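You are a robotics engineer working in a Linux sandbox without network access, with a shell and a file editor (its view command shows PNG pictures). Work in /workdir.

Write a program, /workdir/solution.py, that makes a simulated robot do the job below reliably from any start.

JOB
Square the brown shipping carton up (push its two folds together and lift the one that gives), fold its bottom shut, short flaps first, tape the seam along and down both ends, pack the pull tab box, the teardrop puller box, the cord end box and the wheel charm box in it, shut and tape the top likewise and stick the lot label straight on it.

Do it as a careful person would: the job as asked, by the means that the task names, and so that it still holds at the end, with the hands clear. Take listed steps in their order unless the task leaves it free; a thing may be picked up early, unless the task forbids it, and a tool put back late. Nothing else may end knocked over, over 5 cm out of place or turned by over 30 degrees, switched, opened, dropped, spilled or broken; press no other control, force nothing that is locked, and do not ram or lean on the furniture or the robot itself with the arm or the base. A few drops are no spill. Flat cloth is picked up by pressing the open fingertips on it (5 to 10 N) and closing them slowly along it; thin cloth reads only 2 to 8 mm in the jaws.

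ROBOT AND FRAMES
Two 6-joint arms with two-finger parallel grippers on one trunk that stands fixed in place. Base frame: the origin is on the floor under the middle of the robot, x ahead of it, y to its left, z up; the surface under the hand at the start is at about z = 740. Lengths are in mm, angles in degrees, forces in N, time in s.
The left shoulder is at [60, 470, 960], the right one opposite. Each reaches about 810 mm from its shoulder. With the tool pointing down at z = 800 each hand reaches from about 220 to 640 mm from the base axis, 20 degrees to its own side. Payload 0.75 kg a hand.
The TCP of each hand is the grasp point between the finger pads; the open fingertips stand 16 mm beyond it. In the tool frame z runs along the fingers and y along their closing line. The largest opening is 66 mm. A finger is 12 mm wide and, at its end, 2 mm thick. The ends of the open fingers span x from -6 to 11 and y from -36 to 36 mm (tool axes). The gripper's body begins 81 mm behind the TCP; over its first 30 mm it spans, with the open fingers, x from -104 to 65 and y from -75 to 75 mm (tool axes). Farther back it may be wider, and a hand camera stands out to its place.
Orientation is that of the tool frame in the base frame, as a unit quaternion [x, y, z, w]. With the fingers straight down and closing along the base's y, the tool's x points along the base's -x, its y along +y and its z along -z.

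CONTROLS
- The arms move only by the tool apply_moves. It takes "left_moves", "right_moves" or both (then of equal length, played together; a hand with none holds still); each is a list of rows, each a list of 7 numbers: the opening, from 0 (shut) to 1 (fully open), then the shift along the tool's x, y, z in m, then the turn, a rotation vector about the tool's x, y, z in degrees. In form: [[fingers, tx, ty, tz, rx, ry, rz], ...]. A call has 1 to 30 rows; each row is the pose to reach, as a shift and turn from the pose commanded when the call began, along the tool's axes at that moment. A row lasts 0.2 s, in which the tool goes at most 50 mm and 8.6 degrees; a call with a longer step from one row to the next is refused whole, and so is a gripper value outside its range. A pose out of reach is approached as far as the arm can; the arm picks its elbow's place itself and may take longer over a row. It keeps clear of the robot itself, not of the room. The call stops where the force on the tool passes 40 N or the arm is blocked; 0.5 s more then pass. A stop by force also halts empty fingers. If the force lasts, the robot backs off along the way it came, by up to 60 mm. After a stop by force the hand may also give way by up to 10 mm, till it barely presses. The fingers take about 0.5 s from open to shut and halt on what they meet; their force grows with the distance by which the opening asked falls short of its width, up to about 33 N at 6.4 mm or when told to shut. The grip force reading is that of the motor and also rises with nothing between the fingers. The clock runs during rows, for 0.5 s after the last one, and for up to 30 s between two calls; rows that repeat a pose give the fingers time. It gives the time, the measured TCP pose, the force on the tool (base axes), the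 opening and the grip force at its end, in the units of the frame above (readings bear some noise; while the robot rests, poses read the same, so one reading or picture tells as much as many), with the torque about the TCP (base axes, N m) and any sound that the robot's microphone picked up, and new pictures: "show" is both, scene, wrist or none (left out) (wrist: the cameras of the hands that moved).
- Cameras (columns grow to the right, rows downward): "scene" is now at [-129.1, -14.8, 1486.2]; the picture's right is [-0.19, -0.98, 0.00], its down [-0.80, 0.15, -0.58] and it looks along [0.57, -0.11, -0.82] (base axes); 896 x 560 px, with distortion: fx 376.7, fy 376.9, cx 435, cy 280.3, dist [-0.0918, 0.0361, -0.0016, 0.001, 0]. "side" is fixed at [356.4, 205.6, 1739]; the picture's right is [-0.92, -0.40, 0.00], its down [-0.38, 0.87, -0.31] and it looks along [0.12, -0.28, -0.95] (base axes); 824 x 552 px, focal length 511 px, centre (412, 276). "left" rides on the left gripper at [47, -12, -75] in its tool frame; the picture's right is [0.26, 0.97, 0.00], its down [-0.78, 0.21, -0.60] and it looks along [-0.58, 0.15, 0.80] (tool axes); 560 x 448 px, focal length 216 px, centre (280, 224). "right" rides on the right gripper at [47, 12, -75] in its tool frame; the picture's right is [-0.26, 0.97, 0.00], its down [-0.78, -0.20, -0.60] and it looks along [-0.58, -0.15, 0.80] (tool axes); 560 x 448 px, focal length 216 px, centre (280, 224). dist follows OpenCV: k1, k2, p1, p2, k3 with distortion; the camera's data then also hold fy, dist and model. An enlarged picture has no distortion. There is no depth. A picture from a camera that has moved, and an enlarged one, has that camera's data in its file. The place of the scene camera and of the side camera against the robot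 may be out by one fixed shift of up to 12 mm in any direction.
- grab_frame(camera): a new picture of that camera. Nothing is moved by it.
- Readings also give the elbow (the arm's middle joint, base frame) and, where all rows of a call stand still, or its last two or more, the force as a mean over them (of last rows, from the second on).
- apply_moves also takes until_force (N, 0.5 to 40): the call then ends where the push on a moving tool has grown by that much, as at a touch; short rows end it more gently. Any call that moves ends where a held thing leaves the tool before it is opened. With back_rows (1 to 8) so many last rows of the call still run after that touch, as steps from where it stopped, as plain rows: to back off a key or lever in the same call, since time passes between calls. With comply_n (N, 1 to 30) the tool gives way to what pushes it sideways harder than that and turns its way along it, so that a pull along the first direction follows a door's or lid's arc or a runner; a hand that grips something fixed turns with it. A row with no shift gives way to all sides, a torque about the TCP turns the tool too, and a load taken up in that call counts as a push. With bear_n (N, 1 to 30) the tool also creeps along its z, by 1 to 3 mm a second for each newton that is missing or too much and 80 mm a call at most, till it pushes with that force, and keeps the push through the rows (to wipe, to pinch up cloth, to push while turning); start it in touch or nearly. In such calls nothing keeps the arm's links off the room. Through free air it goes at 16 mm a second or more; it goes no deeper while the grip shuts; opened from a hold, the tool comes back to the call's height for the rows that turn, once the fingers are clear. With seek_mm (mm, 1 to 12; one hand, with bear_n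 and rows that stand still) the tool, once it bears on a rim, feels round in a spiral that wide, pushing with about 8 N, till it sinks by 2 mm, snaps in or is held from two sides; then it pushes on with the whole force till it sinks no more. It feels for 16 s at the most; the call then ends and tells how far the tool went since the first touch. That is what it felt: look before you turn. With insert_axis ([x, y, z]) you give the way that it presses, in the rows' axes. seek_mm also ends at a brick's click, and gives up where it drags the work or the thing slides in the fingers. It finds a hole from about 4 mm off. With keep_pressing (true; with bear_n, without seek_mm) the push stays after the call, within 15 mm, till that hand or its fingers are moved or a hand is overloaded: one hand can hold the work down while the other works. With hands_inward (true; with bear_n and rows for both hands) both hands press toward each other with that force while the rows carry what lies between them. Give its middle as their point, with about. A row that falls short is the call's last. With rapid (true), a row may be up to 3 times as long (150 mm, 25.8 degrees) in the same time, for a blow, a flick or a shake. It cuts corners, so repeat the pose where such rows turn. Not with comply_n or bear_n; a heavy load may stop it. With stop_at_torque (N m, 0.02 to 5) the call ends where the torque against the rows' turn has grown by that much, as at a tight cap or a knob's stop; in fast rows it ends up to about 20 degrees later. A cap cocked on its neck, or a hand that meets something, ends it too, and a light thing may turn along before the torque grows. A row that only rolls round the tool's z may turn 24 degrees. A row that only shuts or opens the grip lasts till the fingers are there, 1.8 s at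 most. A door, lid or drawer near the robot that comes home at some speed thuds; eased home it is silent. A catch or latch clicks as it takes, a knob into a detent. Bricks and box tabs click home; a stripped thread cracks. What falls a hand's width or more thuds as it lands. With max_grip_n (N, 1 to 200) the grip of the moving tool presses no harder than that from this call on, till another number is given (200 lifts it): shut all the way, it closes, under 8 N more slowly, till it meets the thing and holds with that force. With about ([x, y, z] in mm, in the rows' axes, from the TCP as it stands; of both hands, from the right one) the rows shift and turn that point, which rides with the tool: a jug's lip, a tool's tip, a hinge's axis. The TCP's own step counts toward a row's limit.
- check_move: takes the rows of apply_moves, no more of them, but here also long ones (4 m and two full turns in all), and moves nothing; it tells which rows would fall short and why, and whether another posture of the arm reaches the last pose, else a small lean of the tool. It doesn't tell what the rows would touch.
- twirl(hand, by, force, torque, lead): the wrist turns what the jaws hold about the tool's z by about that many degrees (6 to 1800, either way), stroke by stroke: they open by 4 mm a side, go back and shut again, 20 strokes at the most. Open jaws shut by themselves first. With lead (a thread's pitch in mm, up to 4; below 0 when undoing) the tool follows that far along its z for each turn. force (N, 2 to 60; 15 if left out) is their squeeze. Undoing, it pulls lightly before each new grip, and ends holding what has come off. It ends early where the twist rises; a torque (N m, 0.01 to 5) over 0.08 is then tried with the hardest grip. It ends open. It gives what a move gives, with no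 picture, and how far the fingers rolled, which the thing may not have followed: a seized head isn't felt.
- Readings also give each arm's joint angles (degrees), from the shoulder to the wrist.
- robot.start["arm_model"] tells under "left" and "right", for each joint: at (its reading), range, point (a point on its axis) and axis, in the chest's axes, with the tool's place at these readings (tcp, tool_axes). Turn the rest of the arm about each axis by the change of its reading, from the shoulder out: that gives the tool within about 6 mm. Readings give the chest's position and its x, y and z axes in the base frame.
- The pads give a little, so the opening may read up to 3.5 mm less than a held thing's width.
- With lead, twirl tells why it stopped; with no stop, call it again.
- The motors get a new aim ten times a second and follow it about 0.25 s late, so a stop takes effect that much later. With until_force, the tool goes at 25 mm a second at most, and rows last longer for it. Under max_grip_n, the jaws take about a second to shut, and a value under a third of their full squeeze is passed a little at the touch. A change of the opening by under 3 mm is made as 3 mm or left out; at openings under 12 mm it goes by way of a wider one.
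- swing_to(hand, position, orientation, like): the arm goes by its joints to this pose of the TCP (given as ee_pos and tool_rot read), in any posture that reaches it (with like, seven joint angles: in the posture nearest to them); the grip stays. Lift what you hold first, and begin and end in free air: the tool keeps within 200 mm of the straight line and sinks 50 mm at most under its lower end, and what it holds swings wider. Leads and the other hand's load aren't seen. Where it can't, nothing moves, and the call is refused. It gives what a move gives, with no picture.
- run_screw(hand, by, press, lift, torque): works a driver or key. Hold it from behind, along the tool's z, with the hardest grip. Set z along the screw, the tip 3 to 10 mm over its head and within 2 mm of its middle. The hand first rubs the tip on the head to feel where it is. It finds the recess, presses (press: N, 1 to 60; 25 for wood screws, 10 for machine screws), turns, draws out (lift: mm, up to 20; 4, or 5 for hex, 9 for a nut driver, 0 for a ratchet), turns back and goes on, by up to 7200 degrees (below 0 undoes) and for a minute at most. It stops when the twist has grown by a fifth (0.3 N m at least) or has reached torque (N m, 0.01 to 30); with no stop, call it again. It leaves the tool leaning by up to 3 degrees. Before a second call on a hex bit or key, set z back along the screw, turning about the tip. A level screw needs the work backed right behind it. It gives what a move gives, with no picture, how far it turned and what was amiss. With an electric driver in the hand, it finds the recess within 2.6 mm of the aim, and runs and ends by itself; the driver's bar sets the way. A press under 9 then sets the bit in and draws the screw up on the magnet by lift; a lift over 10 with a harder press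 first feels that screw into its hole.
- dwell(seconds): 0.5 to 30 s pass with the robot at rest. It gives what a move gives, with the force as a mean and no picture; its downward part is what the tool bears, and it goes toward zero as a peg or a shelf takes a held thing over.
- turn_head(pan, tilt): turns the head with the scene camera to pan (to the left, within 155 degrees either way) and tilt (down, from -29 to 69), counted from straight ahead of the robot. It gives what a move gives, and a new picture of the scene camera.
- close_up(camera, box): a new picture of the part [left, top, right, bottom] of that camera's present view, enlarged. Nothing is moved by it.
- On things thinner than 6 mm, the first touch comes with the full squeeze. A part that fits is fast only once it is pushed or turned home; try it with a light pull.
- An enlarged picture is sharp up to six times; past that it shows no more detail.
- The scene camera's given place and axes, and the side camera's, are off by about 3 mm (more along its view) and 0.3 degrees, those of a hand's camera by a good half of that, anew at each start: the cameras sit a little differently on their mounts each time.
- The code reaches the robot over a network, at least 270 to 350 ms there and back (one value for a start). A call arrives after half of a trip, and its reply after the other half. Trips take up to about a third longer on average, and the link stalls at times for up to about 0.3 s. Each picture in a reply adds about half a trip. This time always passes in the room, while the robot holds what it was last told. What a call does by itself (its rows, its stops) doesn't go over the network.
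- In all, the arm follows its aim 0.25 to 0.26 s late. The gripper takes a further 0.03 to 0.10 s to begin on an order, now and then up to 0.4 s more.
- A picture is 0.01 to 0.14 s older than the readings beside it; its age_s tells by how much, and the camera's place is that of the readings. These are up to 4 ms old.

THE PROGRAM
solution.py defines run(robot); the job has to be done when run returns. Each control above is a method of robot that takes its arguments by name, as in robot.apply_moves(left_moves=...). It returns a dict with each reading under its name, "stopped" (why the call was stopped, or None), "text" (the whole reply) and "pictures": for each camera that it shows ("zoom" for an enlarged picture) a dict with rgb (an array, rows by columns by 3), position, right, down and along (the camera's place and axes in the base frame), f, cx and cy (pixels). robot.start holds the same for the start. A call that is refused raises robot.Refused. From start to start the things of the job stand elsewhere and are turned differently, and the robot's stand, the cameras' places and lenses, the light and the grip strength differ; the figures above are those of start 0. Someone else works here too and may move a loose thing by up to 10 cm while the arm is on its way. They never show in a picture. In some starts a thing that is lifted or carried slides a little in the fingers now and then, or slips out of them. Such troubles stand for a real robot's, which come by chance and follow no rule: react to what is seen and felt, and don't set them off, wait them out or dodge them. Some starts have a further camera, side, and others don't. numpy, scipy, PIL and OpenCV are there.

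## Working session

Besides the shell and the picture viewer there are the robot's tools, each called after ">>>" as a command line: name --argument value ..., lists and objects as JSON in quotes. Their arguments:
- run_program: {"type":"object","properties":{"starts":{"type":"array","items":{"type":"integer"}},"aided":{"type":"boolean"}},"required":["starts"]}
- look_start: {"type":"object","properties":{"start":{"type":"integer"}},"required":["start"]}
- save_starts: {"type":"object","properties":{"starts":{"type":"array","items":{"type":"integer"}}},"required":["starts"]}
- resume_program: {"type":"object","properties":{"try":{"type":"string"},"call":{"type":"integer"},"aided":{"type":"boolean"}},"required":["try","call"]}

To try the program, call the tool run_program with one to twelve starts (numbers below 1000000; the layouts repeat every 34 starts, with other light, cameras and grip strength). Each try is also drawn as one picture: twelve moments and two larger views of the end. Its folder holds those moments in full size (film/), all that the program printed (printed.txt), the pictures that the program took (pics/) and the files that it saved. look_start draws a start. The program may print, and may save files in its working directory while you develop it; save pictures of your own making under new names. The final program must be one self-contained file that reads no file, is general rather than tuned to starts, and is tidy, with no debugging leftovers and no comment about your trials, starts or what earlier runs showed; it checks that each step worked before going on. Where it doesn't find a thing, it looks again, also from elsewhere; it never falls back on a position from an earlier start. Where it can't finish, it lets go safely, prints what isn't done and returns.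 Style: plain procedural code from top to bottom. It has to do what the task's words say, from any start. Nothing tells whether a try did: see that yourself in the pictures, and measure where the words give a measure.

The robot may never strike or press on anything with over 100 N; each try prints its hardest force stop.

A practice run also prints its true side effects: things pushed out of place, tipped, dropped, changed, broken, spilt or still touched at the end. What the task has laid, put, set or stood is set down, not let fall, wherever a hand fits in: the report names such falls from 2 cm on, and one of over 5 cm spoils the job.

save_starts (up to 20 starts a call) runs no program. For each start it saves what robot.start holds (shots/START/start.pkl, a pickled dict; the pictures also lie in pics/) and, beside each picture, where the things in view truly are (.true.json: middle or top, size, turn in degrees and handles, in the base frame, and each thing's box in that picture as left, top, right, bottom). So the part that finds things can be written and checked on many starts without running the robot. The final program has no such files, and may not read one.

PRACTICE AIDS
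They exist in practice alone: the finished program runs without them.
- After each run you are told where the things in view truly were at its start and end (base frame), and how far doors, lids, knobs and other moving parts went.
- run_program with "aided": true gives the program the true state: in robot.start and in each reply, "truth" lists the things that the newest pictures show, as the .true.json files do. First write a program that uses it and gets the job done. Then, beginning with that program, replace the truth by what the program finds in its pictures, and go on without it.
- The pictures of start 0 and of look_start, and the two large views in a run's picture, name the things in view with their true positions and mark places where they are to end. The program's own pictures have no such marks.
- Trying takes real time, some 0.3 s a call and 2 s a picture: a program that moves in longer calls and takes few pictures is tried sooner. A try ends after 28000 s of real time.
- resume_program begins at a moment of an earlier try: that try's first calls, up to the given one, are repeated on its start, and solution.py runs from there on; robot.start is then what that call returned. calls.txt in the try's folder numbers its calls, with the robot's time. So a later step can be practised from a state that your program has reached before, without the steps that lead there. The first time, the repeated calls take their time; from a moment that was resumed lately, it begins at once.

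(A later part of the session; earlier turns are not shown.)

```bash
cd /workdir; cat dev/steps.py | tail -n +291; cat dev/m2.py; cat dev/dbg.py
```

```text
    def roll(x, lean, force):
        return to(on(x, 0, top + 12), gun_leaning(lean), push=force * (.12 * s - UP))

    go('right', gun_over(-172), step=25, turn=5)
    require(see_gun_in_hand() < 45, 'the tape gun slipped in the hand')
    pry(0)
    go('right', [to(on(-152, 0, top - 25), gun_leaning(92)), to(on(-140, 0, top - 54))], step=20)
    settle('right')
    check('gun')
    move(to(push=-3 * s - 15 * UP), to(on(-126, 0, top - 50)), step=5)
    tape_wall(-1, 92, (-46, -30, -14, 2))
    pry(0)
    move(to(push=-15 * UP), [to(on(-124, 0, top + 14), gun_leaning(92), push=SLACK), to(on(-108, 0, top + 21)), to(on(-98, 0, top + 18))], step=5, turn=3)
    check('over')
    go('right', [to(on(-96, 0, top + 12)), roll(-92, 90, 5.5), to()], step=5)
    check('edge')
    go('right', roll(0, 90, 5.5), step=10)
    require(heard('rip'), 'the tape did not stick on the seam')
    away = unit(.62 * s + .78 * c)
    go('left', [to(push=SLACK), to(on(85, 15, top + 30)), to(on(66, 58, top + 30), leaning(-away, 50, np.cross(away, UP)), .45),
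                to(on(62, 55, top + 4)), to(push=-12 * UP)], step=15)
    check('half')
    for x, lean, force in ((60, 62, 5), (92, 46, 4.7), (112, 44, 4.5), (132, 44, 2)):
        go('right', roll(x, lean, force), step=8, turn=4)
        check(f's{x}')
    go('right', [to(on(138, 0, top + 6), gun_leaning(42), push=SLACK), to(on(136, 0, top - 8), gun_leaning(36))], step=5)
    check('beyond')
    move(to(push=3 * s - 12 * UP), to(on(126, 0, top - 10)), step=2)
    tape_wall(1, 34, (-12, -30, -52))
    for lean in (45, 52, 58, 65, 72):
        go('right', [to(R=gun_leaning(lean)), to()], turn=3)
        check('cut')
        if heard('snap'):
            break
    pry(0)
    move(to(push=-12 * UP), [to(on(126, 0, top - 52), gun_leaning(lean), push=SLACK), to(on(150, 0, top - 35), gun_leaning(65)),
                            to(on(150, -10, top + 50), gun_leaning(75))], step=15, turn=4)
    go('left', [to(push=SLACK), to(aim('left') + 40 * UP + 30 * away), to(on(200, 150, top + 100))])
    check('taped')


def tape_up(home):
    """Tapes the shut carton, sets the gun down at home and looks at the seam."""
    take_gun()
    tape_seam()
    put_gun_down(home)
    rest(*HANDS)
    locate()
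    if not DRY: snap('scene', f"taped{carton['top']}", on(0, 0, carton['top']), 400)
    seam = vec([on(x, y, carton['top']) for x in range(-102, 103, 4) for y in (-8, 8)])
    view = look('scene', seam)
    if DRY: return
    columns, rows = project(view, seam).astype(int).T
    note('seam', 100 * hue(view, 'orange')[rows, columns].mean())
    require(hue(view, 'orange')[rows, columns].mean() > .95, 'the tape does not cover the seam')


# ---------------------------------------------------------------- carrying the carton

def clasp(pose, z, roll, gap=0, squeeze=0):
    """Way points at which the open fingertips of both hands point at the carton's end walls."""
    s, c = stand_at(pose)
    lean = 90 - 12 * cosd(roll)
    return [to(on(end * (HALF_LENGTH + gap), 0, z), rot(-s * roll) @ leaning(-end * s, lean, -end * c), 1, -end * squeeze * s)
            for end in (1, -1)]


def both(legs, **options):
    return move(*map(list, zip(*legs)), **options)


def take_carton(flaps, z, roll, squeeze):
    locate(flaps)
    pose = carton['pose']
    for h in HANDS:
        arm[h]['contact'] = TIP
    move(*[via(h, *way[:3]) for h, way in zip(HANDS, clasp(pose, 970, roll, 50))])
    both([clasp(pose, z + 30, roll, 25), clasp(pose, z, roll, 14)])
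    settle(*HANDS, within=2, tries=2)
    both([clasp(pose, z, roll, 1)] + [clasp(pose, z, roll, 1, squeeze)] * 2, step=6)
    check('clasped')
    return pose


def leave_carton(pose, z, roll, squeeze):
    both([clasp(pose, z - 4, roll, 1, squeeze)] * 2, step=5)
    check('down')
    both([clasp(pose, z - 2, roll, 1), clasp(pose, z + 2, roll, 15)], step=6)
    both([clasp(pose, z + 40, roll, 30), clasp(pose, 980, roll, 50)])


def turn_over(goal):
    """Lifts the carton between both hands, rolls it half a turn and sets it down at the goal."""
    start = take_carton(0, 828, -15, 5)
    both([clasp(start, 880, -15, 1, 5)] + [clasp(between(start, goal, f), 900, -15, 1, 5) for f in (1 / 3, 2 / 3, 1)], step=15, turn=4)
    check('lifted')
    both([clasp(goal, 900, roll, 1, 5) for roll in (30, 75, 120, 165)], turn=6)
    check('rolled')
    both([clasp(goal, 835, 165, 1, 5)], step=12)
    leave_carton(goal, 821, 165, 5)
    carton['top'] = TOP
    rest(*HANDS)
    locate(FLAP)


def shift_carton(flaps, goal):
    """Carries the upright carton to the goal, barely off the table."""
    start = take_carton(flaps, 821, 160, 7)
    both([clasp(between(start, goal, f), 829, 160, 1, 7) for f in (0, 1 / 3, 2 / 3, 1)], step=12, turn=3)
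    leave_carton(goal, 821, 160, 7)
    locate(flaps)


# ---------------------------------------------------------------- packing and labelling

# For each box in turn: its place along the seam, the level that it stands on, and the tilt that keeps the hand off the flaps.
PACKING = (70, 748, 22), (0, 744, 0), (70, 782, 22), (0, 778, 0)


def in_carton(name):
    """Looks into the carton with the left hand's camera for a box."""
    arm['left']['contact'] = TIP
    go('left', to(vec(*aim('left')[:2], max(aim('left')[2], 955))))
    go('left', via('left', on(25, -45, 965), rz(carton['yaw']) @ ry(-20) @ DOWN, 1) + [to()])
    inside = at(carton['pose'], block((-72, 72), (-107, 107), (TABLE + 8, TOP)))
    view = look('left', inside, 0)
    keepview('packed' + name[0], view)
    if BOXES[name]:
        return (hue(view, BOXES[name]) & cover(view, [inside])).sum() > 600 * (view['f'] / 280) ** 2
    return any(spot_rectangle(view, (90, 52), z, carton['pose'], 80, range(0, 180, 4)) is not None for z in (816, 780))


def pack_box(name, s, floor, tilt):
    if name not in seen and in_carton(name):
        return
    park_box(name)
    take_box(name, 20, 195)
    del seen[name]
    locate(FLAP)
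    place = shifted(carton['pose'], 0, s)
    put_box(place, floor, 955, 20, 20, tilt)
    box_report('packed', name, place)
    require(in_carton(name), f'the {name} is not in the carton')


def label_grip(ahead):
    return axes(ahead * cosd(24) - UP * sind(24), -UP)


def take_label():
    """Pinches the label's free end and peels it off the feeder."""
    def grip(pose, back, up):
        return at(pose, [-51 - back, 0, LABEL_LEVEL + up]), label_grip(rz(pose[2])[:, 0])

    arm['left']['contact'] = PAD
    pose = hover('label', 'left', lambda pose: grip(pose, 76, 70), .6)
    go('left', to(*grip(pose, 41, 10)))
    settle('left')
    go('left', to(*grip(pose, 0, 0)), step=8)
    settle('left')
    go('left', SHUT_JAWS)
    arm['left']['holds'] = 'label'
    go('left', [to(*grip(pose, back, up)) for back, up in ((0, 10), (15, 25), (30, 50), (50, 90), (50, 120))], step=6)
    label_report('peeled')


def stick_label():
    """Lays the label along the far flap, free end first, and dabs it down."""
    s, c = locate()
    arm['right']['contact'] = TIP
    move(via('left', on(40, 32, TOP + 95), label_grip(-s)), via('right', on(-130, 10, TOP + 110), leaning(s, 35, -c), .7))
    settle('left')
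    label_report('above')
    go('left', [to(on(x, 32, TOP + z)) for x, z in ((31, 72), (33, 60), (37, 45), (41, 30), (44, 18), (46, 12), (46, 12))], step=5)
    label_report('laid')

    def dab(x):
        go('right', [to(on(x, 32, TOP + 14), push=SLACK), to(on(x, 32, TOP + 1)), to(push=-5 * UP), to(), to(push=SLACK), to(on(x, 32, TOP + 14))], step=7)

    go('right', to(on(-48, 32, TOP + 40)))
    dab(-46)
    go('right', [to(on(-20, 32, TOP + 14)), to(on(-20, 32, TOP + 1)), to(push=-5 * UP), to()], step=7)
    arm['left']['holds'] = None
    go('left', [to(aim('left') + 4 * UP, g=.2), to(), to(), to(aim('left') + 40 * s + 8 * UP)], step=5)
    go('left', to(on(200, 80, TOP + 100)))
    go('right', [to(push=SLACK), to(aim('right') + 14 * UP)], step=7)
    for x in (3, 26, 48):
        dab(x)
    label_report('stuck')
    rest(*HANDS)


def label_carton():
    """Moves the carton where the feeder leaves room, labels it and looks at the label."""
    if apart(outline(carton['pose'], (-78, 78), (-114, 114)), outline(seen['label'], (-200, -50), (-72, 0))) < 0:
        shift_carton(0, vec(site['taping'][0], min(seen['label'][1] - 198, -110), 6))
        rest('right')
    take_label()
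    stick_label()
    locate()
    if DRY: return
    place = shifted(carton['pose'], 32, 0) + [0, 0, 90]
    found = spot_rectangle(look('scene', square(place, 110), 50), (114, 76), TOP, place, 30, place[2] + np.arange(-20, 21, 4))
    note('label', place, found)
    require(found is not None, 'the label is not on the carton')
    require(abs(found[2] - place[2]) < 6, 'the label is not straight')


# ---------------------------------------------------------------- the job

def let_go(hands):
    """Sets down what these hands hold, ends their pushing, and draws them back and up."""
    for h in hands:
        a = arm[h]
        if a['holds'] == 'tape gun':
            put_gun_down(seen['tape gun'])
        elif a['holds']:
            feel({h: -UP}, reach=250)
        a.update(holds=None, load=0.0)
    ways = {}
    for h in hands:
        back = aim(h) - 45 * arm[h]['R'][:, 2] + 10 * UP
        ways[h] = [to(push=SLACK, g=min(1, arm[h]['width'] / 66 + .2)), to(), to(), to(back), to(vec(*back[:2], max(back[2], 1000)))]
    move(**ways, step=20, max_grip_n=200)
    for h in hands:
        restart(h)


def attempt(step, *arguments, hands=HANDS, tries=3):
    """Runs a step; where it goes wrong, these hands let go and it is run again."""
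    for left in reversed(range(tries)):
        try:
            return step(*arguments)
        except (Trouble, bot.Refused) as trouble:
            if not left:
                raise
            print(f'Trying again, as {trouble}.')
            let_go(hands)


def job(robot):
    if 'STATES' in globals():
        resume(robot)
    else:
        MEM.update(side='side' in robot.start['pictures'], aided='truth' in robot.start)
        start_arms(robot)
        for h in HANDS:
            mount_eye(h, robot.start['pictures'][h])
            restart(h)
        rest(*HANDS)
        if not DRY:
            mount_eye('scene', bot.turn_head(pan=-7, tilt=52)['pictures']['scene'])
            calibrate()
        survey()
    if stage('park'):
        park_boxes()
    if stage('square'):
        attempt(square_carton)
    if stage('stand'):
        attempt(stand_carton_up, site['standing'])
    for end, top in (('b', BOTTOM), ('t', TOP)):
        if top == TOP:
            if stage('flip'):
                turn_over(site['packing'])
            for name, place in zip(BOXES, PACKING):
                if stage('pack' + name[0]):
                    attempt(pack_box, name, *place)
            if stage('shift'):
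                shift_carton(FLAP, site['taping'])
        if stage('short' + end):
            fold_short_flaps(site['taping'] + (top == BOTTOM) * vec(4, -12, 0))
        if stage('long' + end):
            fold_long_flaps()
        if stage('gun' + end):
            attempt(tape_up, site['gun'] if top == TOP else seen['tape gun'], hands=['right'])
    if stage('home'):
        attempt(move_gun, site['gun'])
    if stage('label'):
        attempt(label_carton)
    if not DRY: snap('scene', 'end', on(0, 0, TOP), 400)
    note('ALL DONE')


def run(robot):
    try:
        job(robot)
    except Done:
        pass
    except Exception as trouble:
        import traceback
        builtins.print('TROUBLE', str(trouble)[:90], [f'{f.name}:{f.lineno}' for f in traceback.extract_tb(trouble.__traceback__)][2:6])
        print('TROUBLE', repr(trouble), [f'{f.name}:{f.lineno}' for f in traceback.extract_tb(trouble.__traceback__)])
        if DRY: raise


# ---- debugging aids
import builtins, json
from PIL import Image
np.set_printoptions(precision=1, suppress=True, linewidth=200)
T = {}
MEM = {}; WARN=[0]
def print(*a):
    if bot is not None and hasattr(bot, 'apply_moves'): builtins.print(*a, file=open('out.txt', 'a'))
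    else: builtins.print(*a)
def rep(h, tag='', J=0):
    a = arm[h]
    print(f"{tag} t={latest['time']:.0f} {h[0]} aim {aim(h)} err {point(h)-aim(h)} rot {rotvec(a['facing']@a['R'].T)} F {a['force']} w {a['width']}" + (f" J {a['angles']}" if J else ''))
def dproj(c, P):
    d = np.atleast_2d(vec(P)) - c['position']; x = d@c['right']/(d@c['along']); y = d@c['down']/(d@c['along'])
    if c.get('dist') is not None:
        k1, k2, p1, p2, k3 = c['dist']; r2 = x*x+y*y; k = 1+r2*(k1+r2*(k2+r2*k3))
        x, y = x*k+2*p1*x*y+p2*(r2+2*x*x), y*k+p1*(r2+2*y*y)+2*p2*x*y
    return np.column_stack([c['cx']+c['f']*x, c['cy']+c.get('fy', c['f'])*y])
def dsave(p, name):
    Image.fromarray(p['rgb']).save(name+'.png')
    json.dump({k: (np.asarray(v).tolist()) for k, v in p.items() if k != 'rgb'}, open(name+'.json', 'w'))
def snap(cam, name, P=None, size=300):
    c = p = bot.grab_frame(camera=cam)['pictures'][cam]
    if P is not None:
        u, v = dproj(c, P)[0]; H, W = c['rgb'].shape[:2]; hw = min(W/2, c['f']*size/2/np.linalg.norm(vec(P)-c['position'])); hh = hw*H/W
        u = np.clip(u, hw, W-hw); v = np.clip(v, hh, H-hh)
        p = bot.close_up(camera=cam, box=[int(u-hw), int(v-hh), int(u+hw), int(v+hh)])['pictures']['zoom']
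    dsave(p, name); return p
def tru(*names, cams=('scene', 'side')):
    T.clear()
    for c in cams:
        if c=='side' and not MEM.get('side'): continue
        for t in bot.grab_frame(camera=c).get('truth') or []: T[t['name'].replace('brown shipping carton', 'C')] = t
    for n, t in T.items():
        if any(k in n for k in names): print('   ', n, {k: v for k, v in t.items() if k in ('centre', 'top', 'yaw', 'tilt', 'now', 'foot_top_z')})
    return T
def angs(tag='', cams=('side',)):
    tru(cams=cams)
    print('  ', tag, ' '.join(f"{''.join(w[0] for w in n.split()[1:])}={t['now']:.0f}" for n, t in sorted(T.items()) if 'now' in t and abs(t['now']) > 1.5), '|', ' '.join(f"{n} {t.get('centre', t.get('top'))} y{t['yaw']} t{t.get('tilt')}" for n, t in T.items() if n in ('C', 'C inside')))
def flat_truth():
    t = tru()['C inside']; C = rz(t['yaw']+90); c = vec(t['top'][0], t['top'][1], 0)+C@vec(40, 0, 0)
    return C, (lambda x, y, z: c+C@vec(x, y, z))
import pickle, zlib, base64
SKIP=[None]
def resume(robot):
    global bot
    STATE=min(STATES,key=lambda s:abs(s['time']-robot.start['time'])); st=pickle.loads(zlib.decompress(base64.b64decode(STATE['blob'])))
    bot=robot; arm.update(st['arm']); eyes.update(st['eyes']); seen.update(st['seen']); site.update(st['site']); carton.update(st['carton']); gun.update(st['gun']); MEM.update(st['mem']); SKIP[0]=STATE['name']
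    take_readings(robot.start)
def mark(name):
    take_readings(bot.dwell(seconds=.5))
    blob=base64.b64encode(zlib.compress(pickle.dumps(dict(arm=arm,eyes=eyes,seen=seen,site=site,carton=carton,gun=gun,mem=MEM)))).decode()
    open('marks.txt', 'a').write(name+' '+json.dumps(dict(time=latest['time'],name=name,blob=blob))+'\n')
class Done(Exception): pass
def stage(name):
    if SKIP[0] is not None:
        if SKIP[0]!=name: return False
        SKIP[0]=None
    elif name==globals().get('UNTIL'): raise Done
    else: mark(name)
    note('--',name); return True


def others(cams=('side','scene')):
    tru(cams=cams)
    for n,t in T.items():
        if not n.startswith('C ') and not n.endswith('box') and 'label' not in n and 'leaflet' not in n: print('     ',n,{k:v for k,v in t.items() if k not in('name','box')})
def gun_true(zguess):
    """true gun pose (origin, axes) from truth"""
    g=tru()['red tape gun']; c=vec(g['centre']); d=unit(vec(g['handles'][0])-c)
    u=unit(UP-d*(UP@d)); v=np.cross(d,u); al=np.clip(cosd(g['tilt'])/u[2],-1,1)
    z=max((al*u+s*np.sqrt(1-al*al)*v for s in(1,-1)),key=lambda z:z@zguess)
    a=np.degrees(np.arctan2(-17.5,-93.7)); x=rot(-a*z)@d
    return c,np.column_stack([x,np.cross(z,x),z])
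ROLLER=vec(141.5,-50.5,0)
def gun_calib():
    a=arm['right']; c,G=gun_true(-a['facing'][:,2])
    a['contact']=a['facing'].T@(c+G@ROLLER-a['at']); Q=(G@DOWN).T@a['facing']
    print('  gun roller in hand',a['contact'],'rot',rotvec(Q),'true roller',c+G@ROLLER); return Q
def carton_true():
    """centre and axes (x along length left->right wall, y front->back wall, z bottom->top) of the erected carton"""
    tru(); X=Z=None; pts=[]
    A=lambda n,k='axis': vec(T[n][k])
    print('   T',{n[2:]:(t.get('pivot'),t.get('axis'),t.get('now')) for n,t in T.items() if n.startswith('C ') and 'pivot' in t}, T.get('C'), T.get('C inside'))
def carton_pose(show=True):
    """true centre and axes of the squared carton: X toward the left wall, Y toward the back wall, Z toward its top"""
    tru(); rows=[];
    loc={'left bottom flap':(-112,0,-42),'right bottom flap':(112,0,-42),'left top flap':(-112,0,42),'right top flap':(112,0,42),'front bottom flap':(0,-76,-46),'back bottom flap':(0,77,-46),'front top flap':(0,-76,46),'back top flap':(0,77,46)}
    A=[];B=[]
    for n,l in loc.items():
        if 'C '+n in T: A.append(l); B.append(T['C '+n]['pivot'])
    for n,l in {'C':(0,-76,0),'C back wall':(0,77,0),'C left wall':(-112,0,0),'C right wall':(112,0,0)}.items():
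        if n in T: A.append(l); B.append(T[n]['centre'])
    if len(A)<3 or np.linalg.matrix_rank(vec(A)-A[0],5)<2: return vec(*carton['centre'][:2],0),rz(carton['yaw']+90)
    A=vec(A)*[-1,1,1];B=vec(B); r,e=Rotation.align_vectors(B-B.mean(0),A-A.mean(0)); F=r.as_matrix(); c=B.mean(0)-F@A.mean(0)
    if show: builtins.print('   carton',c,'X',np.round(F[:,0],2).tolist(),'Z',np.round(F[:,2],2).tolist(),f'n{len(A)} e{e/len(A)**.5:.1f}',' '.join(f"{''.join(w[0] for w in n.split()[1:])}={t['now']:.0f}" for n, t in sorted(T.items()) if 'now' in t and abs(t['now']) > 1.5),file=open('out.txt','a'))
    return c,F
_take=take_readings
def take_readings(reply):
    for l in reply.get('text','').split('\n'):
        if l and not l.startswith(('time:','left_','right_','chest','head','left joints allow','right joints allow','picture','truth')) and 'stops so far' not in l: print('   >>',l[:260])
    return _take(reply)
_command_for=command_for
def command_for(h,p,R,push):
    r=_command_for(h,p,R,push); q=arm[h]['q']; lo,hi=arm[h]['range']
    if (q[2]<30 or (q-lo).min()<3 or (hi-q).min()<3) and latest['time']!=WARN[0]: WARN[0]=latest['time']; print('   !! limit',h,p,q)
    return r

def kframe(show=True):
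    """work frame of the standing carton: s along the seam (leftward), c across (away), z true height"""
    c,F=carton_pose(show); s=F[:,0]*np.sign(F[1,0]); s=unit([s[0],s[1],0]); K=np.column_stack([s,np.cross(s,UP),UP])
    return K,(lambda *v: vec(c[0],c[1],0)+K@vec(*v))
DRY=False; EXPECT=None
def expect(c,X,Z):
    global EXPECT
    EXPECT=vec(c),np.column_stack([unit(X),np.cross(unit(Z),unit(X)),unit(Z)])
AIDED=[True]
def check(tag):
    if DRY or not MEM['aided']: return
    c,F=carton_pose(False); K=np.column_stack([carton['s'],carton['c'],UP]); sx=F[:,0]*np.sign(F[:,0]@carton['s'])
    d=K.T@(c-carton['centre']); fl=' '.join(f"{''.join(w[0] for w in n.split()[1:])}={t['now']:.0f}" for n, t in sorted(T.items()) if 'now' in t and abs(t['now']) > 1.5 and n.split()[1:]!=['back','wall'])
    x=''
    if arm['right']['load']>2 and 'red tape gun' in T:
        g,G=gun_true(-arm['right']['facing'][:,2]); x=f"roller {K.T@(g+G@ROLLER-vec(c[0],c[1],0))} a {np.degrees(np.arctan2(-G[2,0],-G[:,0]@K[:,0])):.0f}"
    print(f"{tag:9s} t={latest['time']:.0f} d {d} yaw {np.degrees(np.arctan2(-sx[0],sx[1]))-carton['yaw']:.1f} tilt {np.degrees(np.arccos(np.abs(F[2]).max())):.0f} {fl} | L {K.T@(point('left')-aim('left'))} R {K.T@(point('right')-aim('right'))}",x)
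MARKS=()
def see():
    c,F=carton_pose(False); sx=F[:,0]*np.sign(F[1,0]); return stand_at(c,np.degrees(np.arctan2(-sx[0],sx[1])))
def note(*a): print(f"[{latest['time']:.0f}]",*[np.round(x,1) if isinstance(x,(float,np.floating)) else np.round(vec(x),1) if isinstance(x,(list,tuple)) else x for x in a])
NV=[0]
def noteview(tag,view,mask,parts,pose,share,guess=None):
    if tag=='carton' and MEM.get('aided'): tru(); view['truth']=dict(T,guess=guess,pose=pose,parts=parts)
    NV[0]+=1; name=f'{tag}{NV[0]:02d}'; note(name,pose,'share %.2f'%share); im=view['rgb'].copy(); e=rim(view,mask,parts)
    if len(e):
        for p,g in zip(e,gaps(view,e,parts)): cv2.circle(im,tuple(map(int,p)),2,(0,255,0) if abs(g)<2.5 else (255,0,255) if g>0 else (0,0,255),-1)
    Image.fromarray(im).save(name+'.png'); keepview(name,view)
def keepview(name,view):
    import pickle; pickle.dump({**{k:view[k] for k in('camera','position','axes','f','centre')},'png':cv2.imencode('.png',view['rgb'])[1],'truth':dict(view.get('truth',{}))},open(name+'.pkl','wb'))
def flat_report(tag,goal=None):
    if DRY or not MEM['aided']: return
    tru(cams=('scene',)); t=T.get('C'); w=T['C left wall']['now'] if 'C left wall' in T else 180-T['C back wall']['now'] if 'C back wall' in T else None
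    note(tag,'true',t and (t['centre'],t['yaw']+90,t.get('tilt')).__repr__(),'wall',w,'goal',goal,'L',point('left')-aim('left'),'R',point('right')-aim('right'))
def box_report(tag,name,*poses):
    if DRY or not MEM['aided']: return
    tru(cams=('left','scene')); t=T.get(name); a=arm['left']
    if not t: return note(tag,name,'unseen')
    x=[vec(*(p[:2]-t['centre'][:2]),upper_side(p[2]-t['yaw'])) for p in poses]
    if a['holds']: x+=['in hand',a['facing'].T@(vec(t['centre'])-point('left')),'tilt',t.get('tilt'),'w',a['width']]
    note(tag,name[:5],*x)
def gun_report():
    if DRY or not MEM['aided']: return
    a=arm['right']; tru(cams=('scene','right'))
    if 'red tape gun' not in T: return
    c,G=gun_true(-a['facing'][:,2]); note('  gun true roller',a['facing'].T@(c+G@ROLLER-a['at']),'rot',rotvec(a['facing'].T@G@DOWN),'seen',in_hand(ROLLER_ON_GUN,gun['slip']))
def label_report(tag):
    if DRY or not MEM['aided']: return
    tru(cams=('scene','left')); K=np.column_stack([carton['s'],carton['c'],UP]); t=T.get('lot label')
    if t: note(tag,K.T@(vec(t['centre'])-carton['centre']),'yaw',upper_side(t['yaw']-carton['yaw']),t['tilt'],t['foot_top_z'],'w',arm['left']['width'])
import traceback
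_send=send
def send(rows,**o):
    w=' '.join(f'{f.name}:{f.lineno}' for f in traceback.extract_stack() if f.filename==send.__code__.co_filename and f.name not in('run','job','both','go','move','send','attempt','<module>'))
    try: return _send(rows,**o)
    finally:
        if not DRY: open('log.txt','a').write(f"{latest['time']:.0f} {w} "+' | '.join(f"{h[0]} {aim(h).round()} e{point(h)-aim(h)} r{rotvec(arm[h]['facing']@arm[h]['R'].T).round()} F{arm[h]['force'].round()} w{arm[h]['width']} q{arm[h]['angles'].round()}" for h in rows).replace('. ',' ').replace('.]',']').replace('  ',' ').replace('  ',' ').replace('[ ','[')+'\n')
# ---- end of aids
```

```bash
cd /workdir; cat dev/vision.py dev/find.py
```

```text
# ---------------------------------------------------------------- pictures

eyes = {}


def mount_eye(camera, picture):
    """Notes a camera's lens and its place: on its hand, or in the base frame for the scene camera."""
    p, R = arm[camera]['read'] if camera in arm else (np.zeros(3), np.eye(3))
    eyes[camera] = dict(camera=camera, position=R.T @ (vec(picture['position']) - p), f=picture['f'],
                        axes=R.T @ np.column_stack([picture[k] for k in ('right', 'down', 'along')]),
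                        centre=vec(picture['cx'], picture['cy']), size=vec(picture['rgb'].shape[1::-1]))


def project(view, points):
    local = (vec(points) - view['position']) @ view['axes']
    return local[:, :2] / np.maximum(local[:, 2:], 20) * view['f'] + view['centre']


def cast(view, pixels, z):
    """Where the lines of sight through these pixels meet the level z."""
    rays = np.column_stack([(pixels - view['centre']) / view['f'], np.ones(len(pixels))]) @ view['axes'].T
    return view['position'] + rays * ((z - view['position'][2]) / np.minimum(rays[:, 2], -.01))[:, None]


def look(camera, points, margin=25):
    """An enlarged picture round these points (margin in mm), with its hues and the camera's true pose."""
    view = dict(eyes[camera])
    if camera in arm:
        p, R = arm[camera]['at'], arm[camera]['facing']
        view.update(position=p + R @ view['position'], axes=R @ view['axes'])
    pixels = project(view, points)
    margin *= view['f'] / np.linalg.norm(np.mean(points, 0) - view['position'])
    box = np.r_[np.clip(pixels.min(0) - margin, 0, view['size'] - 40), np.clip(pixels.max(0) + margin, 40, view['size'])]
    return develop(view, bot.close_up(camera=camera, box=[int(v) for v in box])['pictures']['zoom'])


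def develop(view, picture):
    rgb = cv2.GaussianBlur(picture['rgb'].astype(np.float32), (0, 0), 1) + 4
    r, g, b = np.moveaxis(rgb, 2, 0)
    view.update(f=picture['f'], centre=vec(picture['cx'], picture['cy']), red=np.log(r / g), warm=np.log(g / b),
                light=rgb.mean(2), brown=r - b, white=np.log(b))
    view['rgb'] = picture['rgb']  # dbg
    return view


def hue(view, name):
    """The pixels that show card (taped or not), or one of the plain colours."""
    red, warm, light = view['red'], view['warm'], view['light']
    return {'card': (red > .04) & (red < .6) & (warm > .2) & (red < warm + .05) & (light > 35),
            'orange': (red > .2) & (warm > .62) & (red < warm - .2),
            'yellow': (red > -.08) & (red < .27) & (warm > .72),
            'green': (red < -.4) & (warm > .2),
            'red': (red > .55) & (warm < .5),
            'pink': (red > .2) & (red > warm + .1) & (light > 22),
            'grey': (np.abs(red + .07) < .1) & (np.abs(warm - .07) < .13) & (light > 60)}[name]


def morph(mask, how, size):
    return cv2.morphologyEx(mask.astype(np.uint8), how, cv2.getStructuringElement(cv2.MORPH_ELLIPSE, (int(size) | 1,) * 2)) > 0


def block(xs, ys, zs):
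    return vec([(x, y, z) for x in xs for y in ys for z in zs])


def disc(x, y, radius, zs):
    return vec([(x + radius * cosd(a), y + radius * sind(a), z) for a in range(0, 360, 15) for z in zs])


def at(pose, points):
    """Points shifted and turned by a pose (x, y, yaw)."""
    return vec(points) @ rz(pose[2]).T + [pose[0], pose[1], 0]


def placed(pose, parts):
    return [at(pose, part) for part in parts]


def cover(view, parts):
    """The pixels that these convex parts would cover."""
    mask = np.zeros(view['light'].shape, np.uint8)
    for part in parts:
        cv2.fillConvexPoly(mask, cv2.convexHull(np.clip(project(view, part), -5000, 5000).astype(np.int32)), 1)
    return mask > 0


def outlines(mask, least=150):
    """The outlines of a mask's patches, largest first."""
    tidy = morph(morph(mask, cv2.MORPH_OPEN, 3), cv2.MORPH_CLOSE, 5)
    found = cv2.findContours(tidy.astype(np.uint8), cv2.RETR_EXTERNAL, cv2.CHAIN_APPROX_NONE)[0]
    return [c[:, 0] for c in sorted(found, key=cv2.contourArea, reverse=True) if cv2.contourArea(c) > least]


def patches(view, mask, z):
    """The mask's patches as rectangles on the level z: (x, y, yaw of the long side, length, width)."""
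    found = []
    for line in outlines(mask):
        centre, sides, yaw = cv2.minAreaRect(cast(view, line + .5, z)[:, :2].astype(np.float32))
        found.append(vec(*centre, yaw + 90 * (sides[0] < sides[1]), max(sides), min(sides)))
    return found


def rim(view, mask, parts):
    """Edge pixels of the mask's patches that lie mostly on these parts, without those next to the dark robot."""
    expected = cover(view, parts)
    found = [np.zeros((0, 2), int)]
    if (mask & expected).sum() > 200:
        hidden = morph(~mask & (view['light'] < .62 * np.median(view['light'][mask & expected])), cv2.MORPH_OPEN, 13)
        hidden = morph(hidden, cv2.MORPH_DILATE, 11)
        hidden[:3], hidden[-3:], hidden[:, :3], hidden[:, -3:] = True, True, True, True
        for line in outlines(mask):
            patch = cv2.fillPoly(np.zeros(mask.shape, np.uint8), [line], 1) > 0
            if (patch & expected).sum() > .35 * min(patch.sum(), expected.sum()):
                found.append(line[~hidden[line[:, 1], line[:, 0]]])
    return np.vstack(found)[::4] + .5


def gaps(view, edge, parts):
    """How far (about in mm) each edge pixel lies outside the silhouette of these convex parts."""
    each = []
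    for part in parts:
        pixels = project(view, part)
        hull = pixels[cv2.convexHull(pixels.astype(np.float32), returnPoints=False)[:, 0]]
        normal = (np.roll(hull, -1, 0) - hull)[:, ::-1] * [1, -1]
        normal /= np.linalg.norm(normal, axis=1, keepdims=True) + 1e-9
        each.append((edge @ normal.T - (hull * normal).sum(1)).max(1))
    return (np.min(each, 0) + .5) * np.linalg.norm(parts[0][0] - view['position']) / view['f']


def fit(misses, guess, spread, scales=(20, 12, 12, 8, 6, 4, 3, 2, 2, 1.5, 1, 1, 1, 1)):
    """Least squares that heeds outliers less and less, and stays within about spread of the guess."""
    x, spread = vec(guess), vec(spread)
    for scale in scales:
        r = misses(x)
        J = np.column_stack([(misses(x + d) - r) * 1000 for d in np.eye(len(x)) / 1000])
        weight = .12 / (scale ** 2 + r ** 2)
        x = x - np.linalg.solve(J.T @ (J * weight[:, None]) + np.diag(spread ** -2), J.T @ (weight * r) + (x - guess) / spread ** 2)
    return x


def overhead(view, image, pose, z, radius, scale):
    """The image as seen from above on the level z: a square round the pose, with its columns along the pose's x."""
    lens = vec([view['f'], 0, view['centre'][0] - .5], [0, view['f'], view['centre'][1] - .5], [0, 0, 1])
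    plane = np.column_stack([scale * rz(pose[2])[:, :2], at(pose, [-radius, -radius, z]) - view['position']])
    return cv2.warpPerspective(image.astype(np.float32), lens @ view['axes'].T @ plane, (int(2 * radius / scale) + 1,) * 2,
                               flags=cv2.INTER_LINEAR | cv2.WARP_INVERSE_MAP, borderMode=cv2.BORDER_REPLICATE)


def bright_rectangle(view, image, size, z, near, reach, scale, yaws):
    """The pose within reach at which a level rectangle is brighter than its surroundings on all four sides, and how clearly."""
    soft = cv2.GaussianBlur(image.astype(np.float32), (0, 0), max(scale, 1) * view['f'] / np.linalg.norm(vec(*near[:2], z) - view['position']))
    a, b = np.round(vec(size) / 2 / scale).astype(int)
    rim_width = max(a, b) + 2
    radius = reach + rim_width * scale
    best = None, -1
    for yaw in yaws:
        dy, dx = np.gradient(overhead(view, soft, (*near[:2], yaw), z, radius, scale), scale)
        steep = np.hypot(dx, dy) + .02 / scale
        ends, sides = cv2.blur(dx / steep, (1, 2 * b - 3)), cv2.blur(dy / steep, (2 * a - 3, 1))
        edges = vec([np.roll(ends, a, 1), -np.roll(ends, -a, 1), np.roll(sides, b, 0), -np.roll(sides, -b, 0)])
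        score = (edges.min(0) + edges.mean(0) / 2)[rim_width:-rim_width, rim_width:-rim_width] / 1.5
        j, i = np.unravel_index(score.argmax(), score.shape)
        if score[j, i] > best[1]:
            best = vec(*at((*near[:2], yaw), [i * scale - reach, j * scale - reach, 0])[:2], yaw), score[j, i]
    return best


# ---------------------------------------------------------------- finding things

BOXES = {'pull tab box': 'yellow', 'teardrop puller box': 'green', 'cord end box': None, 'wheel charm box': 'red'}
BOX_HEIGHT, LABEL_LEVEL = 34, 815
RESTS = {'left': vec(240, 520, 1040), 'right': vec(240, -520, 1040)}

# The flat carton: x across its folds, y to the left; its upper layer bulges a little.
FLAT_CARTON = [np.column_stack([part[:, :2], np.interp(part[:, 1], [-260, -40, 110], [751.2, 752, 744.2])]) for part in (
    block((-45.5, 45.5), (-260.7, -40, 110.5), [0]), block((-117.2, 117.2), (-257.3, -40, 106), [0]),
    block((-120.7, 120.7), (-257.3, -43), [0]))] + [block((-120.7, 120.7), (-107, 106), [743.6])]

# The red parts of the tape gun, x from its handle to its roller.
GUN_HUB, GUN_HANDLE = disc(37.5, 9, 36.5, [793]), block((-150, -22), (-28.3, -8.6), (754, 781))

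seen = {}
site = {}


def square(near, reach):
    return block((near[0] - reach, near[0] + reach), (near[1] - reach, near[1] + reach), (TABLE, TABLE + 60))


def upper_side(yaw):
    return (yaw + 90) % 180 - 90


def card(view, parts):
    """The pixels of bare card, without the table's tint beside it."""
    mask = hue(view, 'card') & (view['warm'] < .62)
    inside = mask & cover(view, parts)
    return mask & (view['brown'] > .55 * np.median(view['brown'][inside])) if inside.any() else mask


def outline_pose(view, mask, parts_at, guess, spread):
    """The pose that puts the silhouette of parts_at(pose) on the mask's edge, and the share of the edge that agrees."""
    edge = rim(view, mask, parts_at(guess))
    if len(edge) < 30:
        return guess, 0
    pose = fit(lambda x: gaps(view, edge, parts_at(x)), guess, spread)
    return pose, np.mean(np.abs(gaps(view, edge, parts_at(pose))) < 2.5)


def shifted(pose, x, y):
    return vec(*at(pose, [x, y, 0])[:2], pose[2])


def spot_flat_carton(view, near, reach):
    solid = morph(morph(hue(view, 'card') & (view['warm'] < .62), cv2.MORPH_CLOSE, 5), cv2.MORPH_OPEN, view['f'] / 25)
    guesses = [shifted((x, y, upper_side(yaw + 90)), 0, 75) for x, y, yaw, length, width in patches(view, solid, TABLE + 8)
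               if 320 < length < 470 and 200 < width < 330]
    for guess in guesses + [near] * (len(near) == 3):
        mask = card(view, placed(guess, FLAT_CARTON))
        pose, share = outline_pose(view, mask, lambda x: placed(x, FLAT_CARTON), guess, [50, 50, 20])
        if share > .5:
            return pose


def spot_gun(view, near, reach):
    red = hue(view, 'red')
    found = patches(view, red, TABLE + 45)
    guesses = [shifted((*hub[:2], np.degrees(np.arctan2(*(hub - handle)[1::-1])) - 12), -38, -9)
               for hub in found if 55 < hub[4] <= hub[3] < 100
               for handle in found if 90 < handle[3] < 190 and handle[4] < 65 and 100 < np.linalg.norm(handle[:2] - hub[:2]) < 165]
    for guess in guesses + [near] * (len(near) == 3):
        pose, share = outline_pose(view, red, lambda x: placed(x, [GUN_HUB, GUN_HANDLE]), guess, [30, 30, 15])
        if share > .5:
            return pose


def spot_rectangle(view, size, z, near, reach, yaws):
    pose, clear = bright_rectangle(view, view['white'], size, z, near, reach, 2, yaws)
    if clear > .4:
        pose, clear = bright_rectangle(view, view['white'], size, z, pose, 5, .5, pose[2] + np.arange(-4, 4.1, .5))
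        return pose if clear > .4 else None


def spot_label(view, near, reach):
    return spot_rectangle(view, (114, 76), LABEL_LEVEL, near, reach, range(-60, 61, 4))


def spot_box(view, near, reach, colour):
    """A coloured box is told by its colour and placed by its label; the white one by its top or its label."""
    if colour:
        tries = [((77, 39), patch, 24) for patch in patches(view, hue(view, colour), TABLE + 22)
                 if 70 < patch[3] < 140 and 40 < patch[4] < 110]
    else:
        tries = [((90, 52), near, reach), ((77, 39), near, reach)]
        coloured = [cv2.convexHull(line) for other in filter(None, BOXES.values()) for line in outlines(hue(view, other))]
        cv2.fillPoly(view['white'], [hull for hull in coloured if len(view['white']) ** 2 / 4 > cv2.contourArea(hull)], 3.5)
        stroke = 4 * view['f'] / np.linalg.norm(vec(*near[:2], TABLE) - view['position'])
        view['white'] = cv2.morphologyEx(view['white'], cv2.MORPH_CLOSE, np.ones((int(stroke) | 1,) * 2))
    for size, place, reach in tries:
        pose = spot_rectangle(view, size, TABLE + BOX_HEIGHT, place, reach, range(0, 180, 4))
        if pose is not None:
            return pose


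# For each thing: how to spot it, its radius, and the middle and reach of the part of the table where it belongs.
THINGS = {'flat carton': (spot_flat_carton, 290, (450, -150), 200), 'tape gun': (spot_gun, 190, (480, -500), 200),
          'label': (spot_label, 80, (600, 120), 240),
          **{name: (partial(spot_box, colour=colour), 65, (420, 200), 300) for name, colour in BOXES.items()}}


def rest(*hands):
    hands = [h for h in hands if np.linalg.norm(aim(h) - RESTS[h]) > 30]
    if hands:
        move(**{h: [to(vec(*aim(h)[:2], max(aim(h)[2], 1000)))] for h in hands})
        move(**{h: via(h, RESTS[h], DOWN) for h in hands})


def gaze(h, p, target, roll=0):
    """Way points that take a hand to p with its camera on the target."""
    return via(h, p, axes(target - p, np.cross(UP, p - arm[h]['shoulder'])) @ rz(roll) @ ry(22)) + [to()]


def glance(name, camera, near):
    """The pose of a thing in a close view of the place near, or None."""
    spot, radius = THINGS[name][:2]
    return None if near is None else spot(look(camera, square(near, radius), 10), near, 16)


def find(name, hand=None):
    """The pose (x, y, yaw) of a thing on the table: where it was, elsewhere, with the arms out of the way, or from a hand."""
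    spot, radius, home, reach = THINGS[name]
    free = [h for h in HANDS if not arm[h]['holds'] and not arm[h]['push'].any()]

    def still(camera):
        pose = glance(name, camera, seen.get(name))
        return pose if pose is not None and moved(seen[name], pose) < 15 else None

    def anywhere(camera):
        return glance(name, camera, spot(look(camera, square(home, reach + radius / 2), 0), home, reach))

    def sightings():
        yield from map(still, [hand, 'scene'] if hand else ['scene'])
        note('search', name)
        rest(*free)
        yield still('scene')
        yield anywhere('scene')
        for h in sorted(free, key=lambda h: abs(RESTS[h][1] - home[1])):
            go(h, gaze(h, (RESTS[h] + vec(*home, 1060)) / 2, vec(*home, TABLE)))
            pose = anywhere(h)
            rest(h)
            yield pose

    for pose in sightings():
        if pose is not None:
            seen[name] = pose
            return pose
    raise Trouble(f'the {name} was not found')


def moved(was, now):
    """About how far, in mm, a thing has moved between two poses."""
    return np.hypot(np.linalg.norm(now[:2] - was[:2]), upper_side(now[2] - was[2]))


def hover(name, h, place_over, g=1):
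    """Takes a hand to place_over(pose of a thing), until the thing is seen to stay there. Gives its pose."""
    pose, stayed = find(name), False
    for _ in range(4):
        p, R = place_over(pose)
        level = max(aim(h)[2], p[2] + 40)
        go(h, to(vec(*aim(h)[:2], level)))
        go(h, via(h, vec(*p[:2], min(level, max(p[2] + 40, 950))), R, g) + [to(p), to()])
        if not stayed:
            was, pose = pose, find(name, h)
            stayed = moved(was, pose) < 12
        if stayed and np.linalg.norm(aim(h) - p) < 1:
            return pose
    raise Trouble(f'the {name} does not stay in its place')


def see_carton(parts_at, spread, *guesses):
    """The opened carton's pose and shape from its silhouette: near one of the guesses, or else all round the best."""
    view = look('scene', np.vstack([part for guess in guesses for part in parts_at(guess)]), 120)
    mask = hue(view, 'card')
    edge = rim(view, mask, [part for guess in guesses for part in parts_at(guess)])

    def fitted(start):
        near = edge[np.abs(gaps(view, edge, parts_at(start))) < 30]
        shape = fit(lambda x: gaps(view, near, parts_at(x)), start, spread, (12, 8, 6, 4, 3, 2, 2, 1.5, 1.5, 1.5))
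        whole = len(outlines(cover(view, parts_at(start)))[0]) / 4
        return np.sum(np.abs(gaps(view, edge, parts_at(shape))) < 2.5) / whole, shape, start

    support, shape, guess = max(map(fitted, guesses), key=lambda found: found[0])
    if support < .5:
        others = [fitted(guess + np.r_[shift, 0]) for shift in block(*[range(-80, 81, 40)] * 2, (-18, 0, 18))]
        support, shape, _ = max([(support + .1, shape, guess)] + others, key=lambda found: found[0])
    noteview('carton', view, mask, parts_at(shape), shape, support, guess)
    require(support > .4, 'the carton does not look as it should')
    return shape


def table_edges():
    """The x of the table's front edge and the y of its left edge."""
    view = look('scene', block((170, 750), (-400, 620), [TABLE]), 0)
    top = overhead(view, np.log(view['light']), (450, 150, 0), TABLE, 450, 3)
    ahead = np.percentile(top[:210, :140], 85, axis=0)
    front = 3 * np.flatnonzero((ahead < np.median(ahead[-30:]) - .4) | (np.arange(140) < 73))[-1] + 3
    bare = overhead(view, (view['warm'] < .3) & (view['light'] > 55), (450, 150, 0), TABLE, 450, 3)
    return front, 310 + 3 * np.r_[bare[204:274, front // 3 + 20:front // 3 + 110].mean(1) < .4, True].argmax()


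# ---------------------------------------------------------------- calibration

# Places and rolls from which each hand's camera views the flat carton.
VIEWS = {'left': [(280, 70, 990, 20), (380, 30, 940, 30), (440, 30, 940, 50), (460, 80, 930, -40), (340, 170, 910, -50),
                  (410, 100, 990, -130), (450, 30, 1020, -160)],
         'right': [(280, -480, 950, -40), (440, -340, 1010, -110), (330, -300, 990, -110), (370, -260, 970, -30),
                   (400, -340, 920, 60), (410, -280, 930, 90), (380, -360, 980, 140)]}

# Unknowns: the carton's pose; each camera's shift and turn on its mount; each arm's joint offsets and shift.
UNKNOWNS = {'scene': slice(3, 9), 'left': slice(9, 24), 'right': slice(24, 39)}
SPREADS = np.r_[[50] * 3, [7] * 3, [.3] * 3, ([1.7] * 3 + [.17] * 3 + [3] * 6 + [6] * 3) * 2]


def sighting(camera, pose):
    """The flat carton's edge in a new picture, and the arm's readings with it."""
    parts = placed(pose, FLAT_CARTON)
    view = look(camera, at(pose, block((-122, 122), (-260, 110), [TABLE + 6])), 50)
    shot = dict(camera=camera, f=view['f'], centre=view['centre'], edge=rim(view, card(view, parts), parts))
    if camera in arm:
        shot.update(read=arm[camera]['read'], q=vec(latest[camera + '_joint angles'])[JOINTS])
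    return shot


def sighting_gaps(shots, x):
    parts, each = placed(x[:3], FLAT_CARTON), []
    for shot in shots:
        camera, error = shot['camera'], x[UNKNOWNS[shot['camera']]]
        p, R = np.zeros(3), np.eye(3)
        if camera in arm:
            (p0, R0, _, _), (p1, R1, _, _) = forward(camera, shot['q']), forward(camera, shot['q'] + error[6:12])
            p, R = shot['read'][0] + p1 - p0 + error[12:], R1 @ R0.T @ shot['read'][1]
        view = dict(shot, position=p + R @ (eyes[camera]['position'] + error[:3]), axes=R @ rot(error[3:6]) @ eyes[camera]['axes'])
        each.append(gaps(view, shot['edge'], parts))
    return each


def calibrate():
    """Brings both arms and all cameras into one frame by viewing the flat carton from many sides."""
    for _ in range(3):
        pose = find('flat carton')
        shots = [sighting('scene', pose)]
        for places in zip(*VIEWS.values()):
            move(*[gaze(h, vec(place[:3]), at(pose, [0, -75, TABLE]), place[3]) for h, place in zip(HANDS, places)])
            shots += [sighting(h, pose) for h in HANDS]
        rest(*HANDS)
        if moved(pose, find('flat carton')) > 2:
            continue
        shots = [shot for shot in shots if len(shot['edge']) > 30]
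        x = fit(lambda x: np.concatenate(sighting_gaps(shots, x)), np.r_[pose, np.zeros(36)], SPREADS,
                (20, 12, 12, 8, 6, 4, 3, 2, 2, 1.5) + (1,) * 10)
        good = [shot['camera'] for shot, gap in zip(shots, sighting_gaps(shots, x)) if np.median(np.abs(gap)) < 1.5]
        note('calibrated', x, [np.median(np.abs(gap)) for gap in sighting_gaps(shots, x)])
        if 'scene' in good and all(good.count(h) >= 5 for h in HANDS):
            break
    else:
        raise Trouble('the arms and cameras could not be calibrated')
    for camera, eye in eyes.items():
        error = x[UNKNOWNS[camera]]
        eye.update(position=eye['position'] + error[:3], axes=rot(error[3:6]) @ eye['axes'])
        if camera in arm:
            arm[camera].update(offset=error[6:12], shift=error[12:])
    take_readings(dict(latest))
    for h in HANDS:
        restart(h)
    seen['flat carton'] = x[:3]
```

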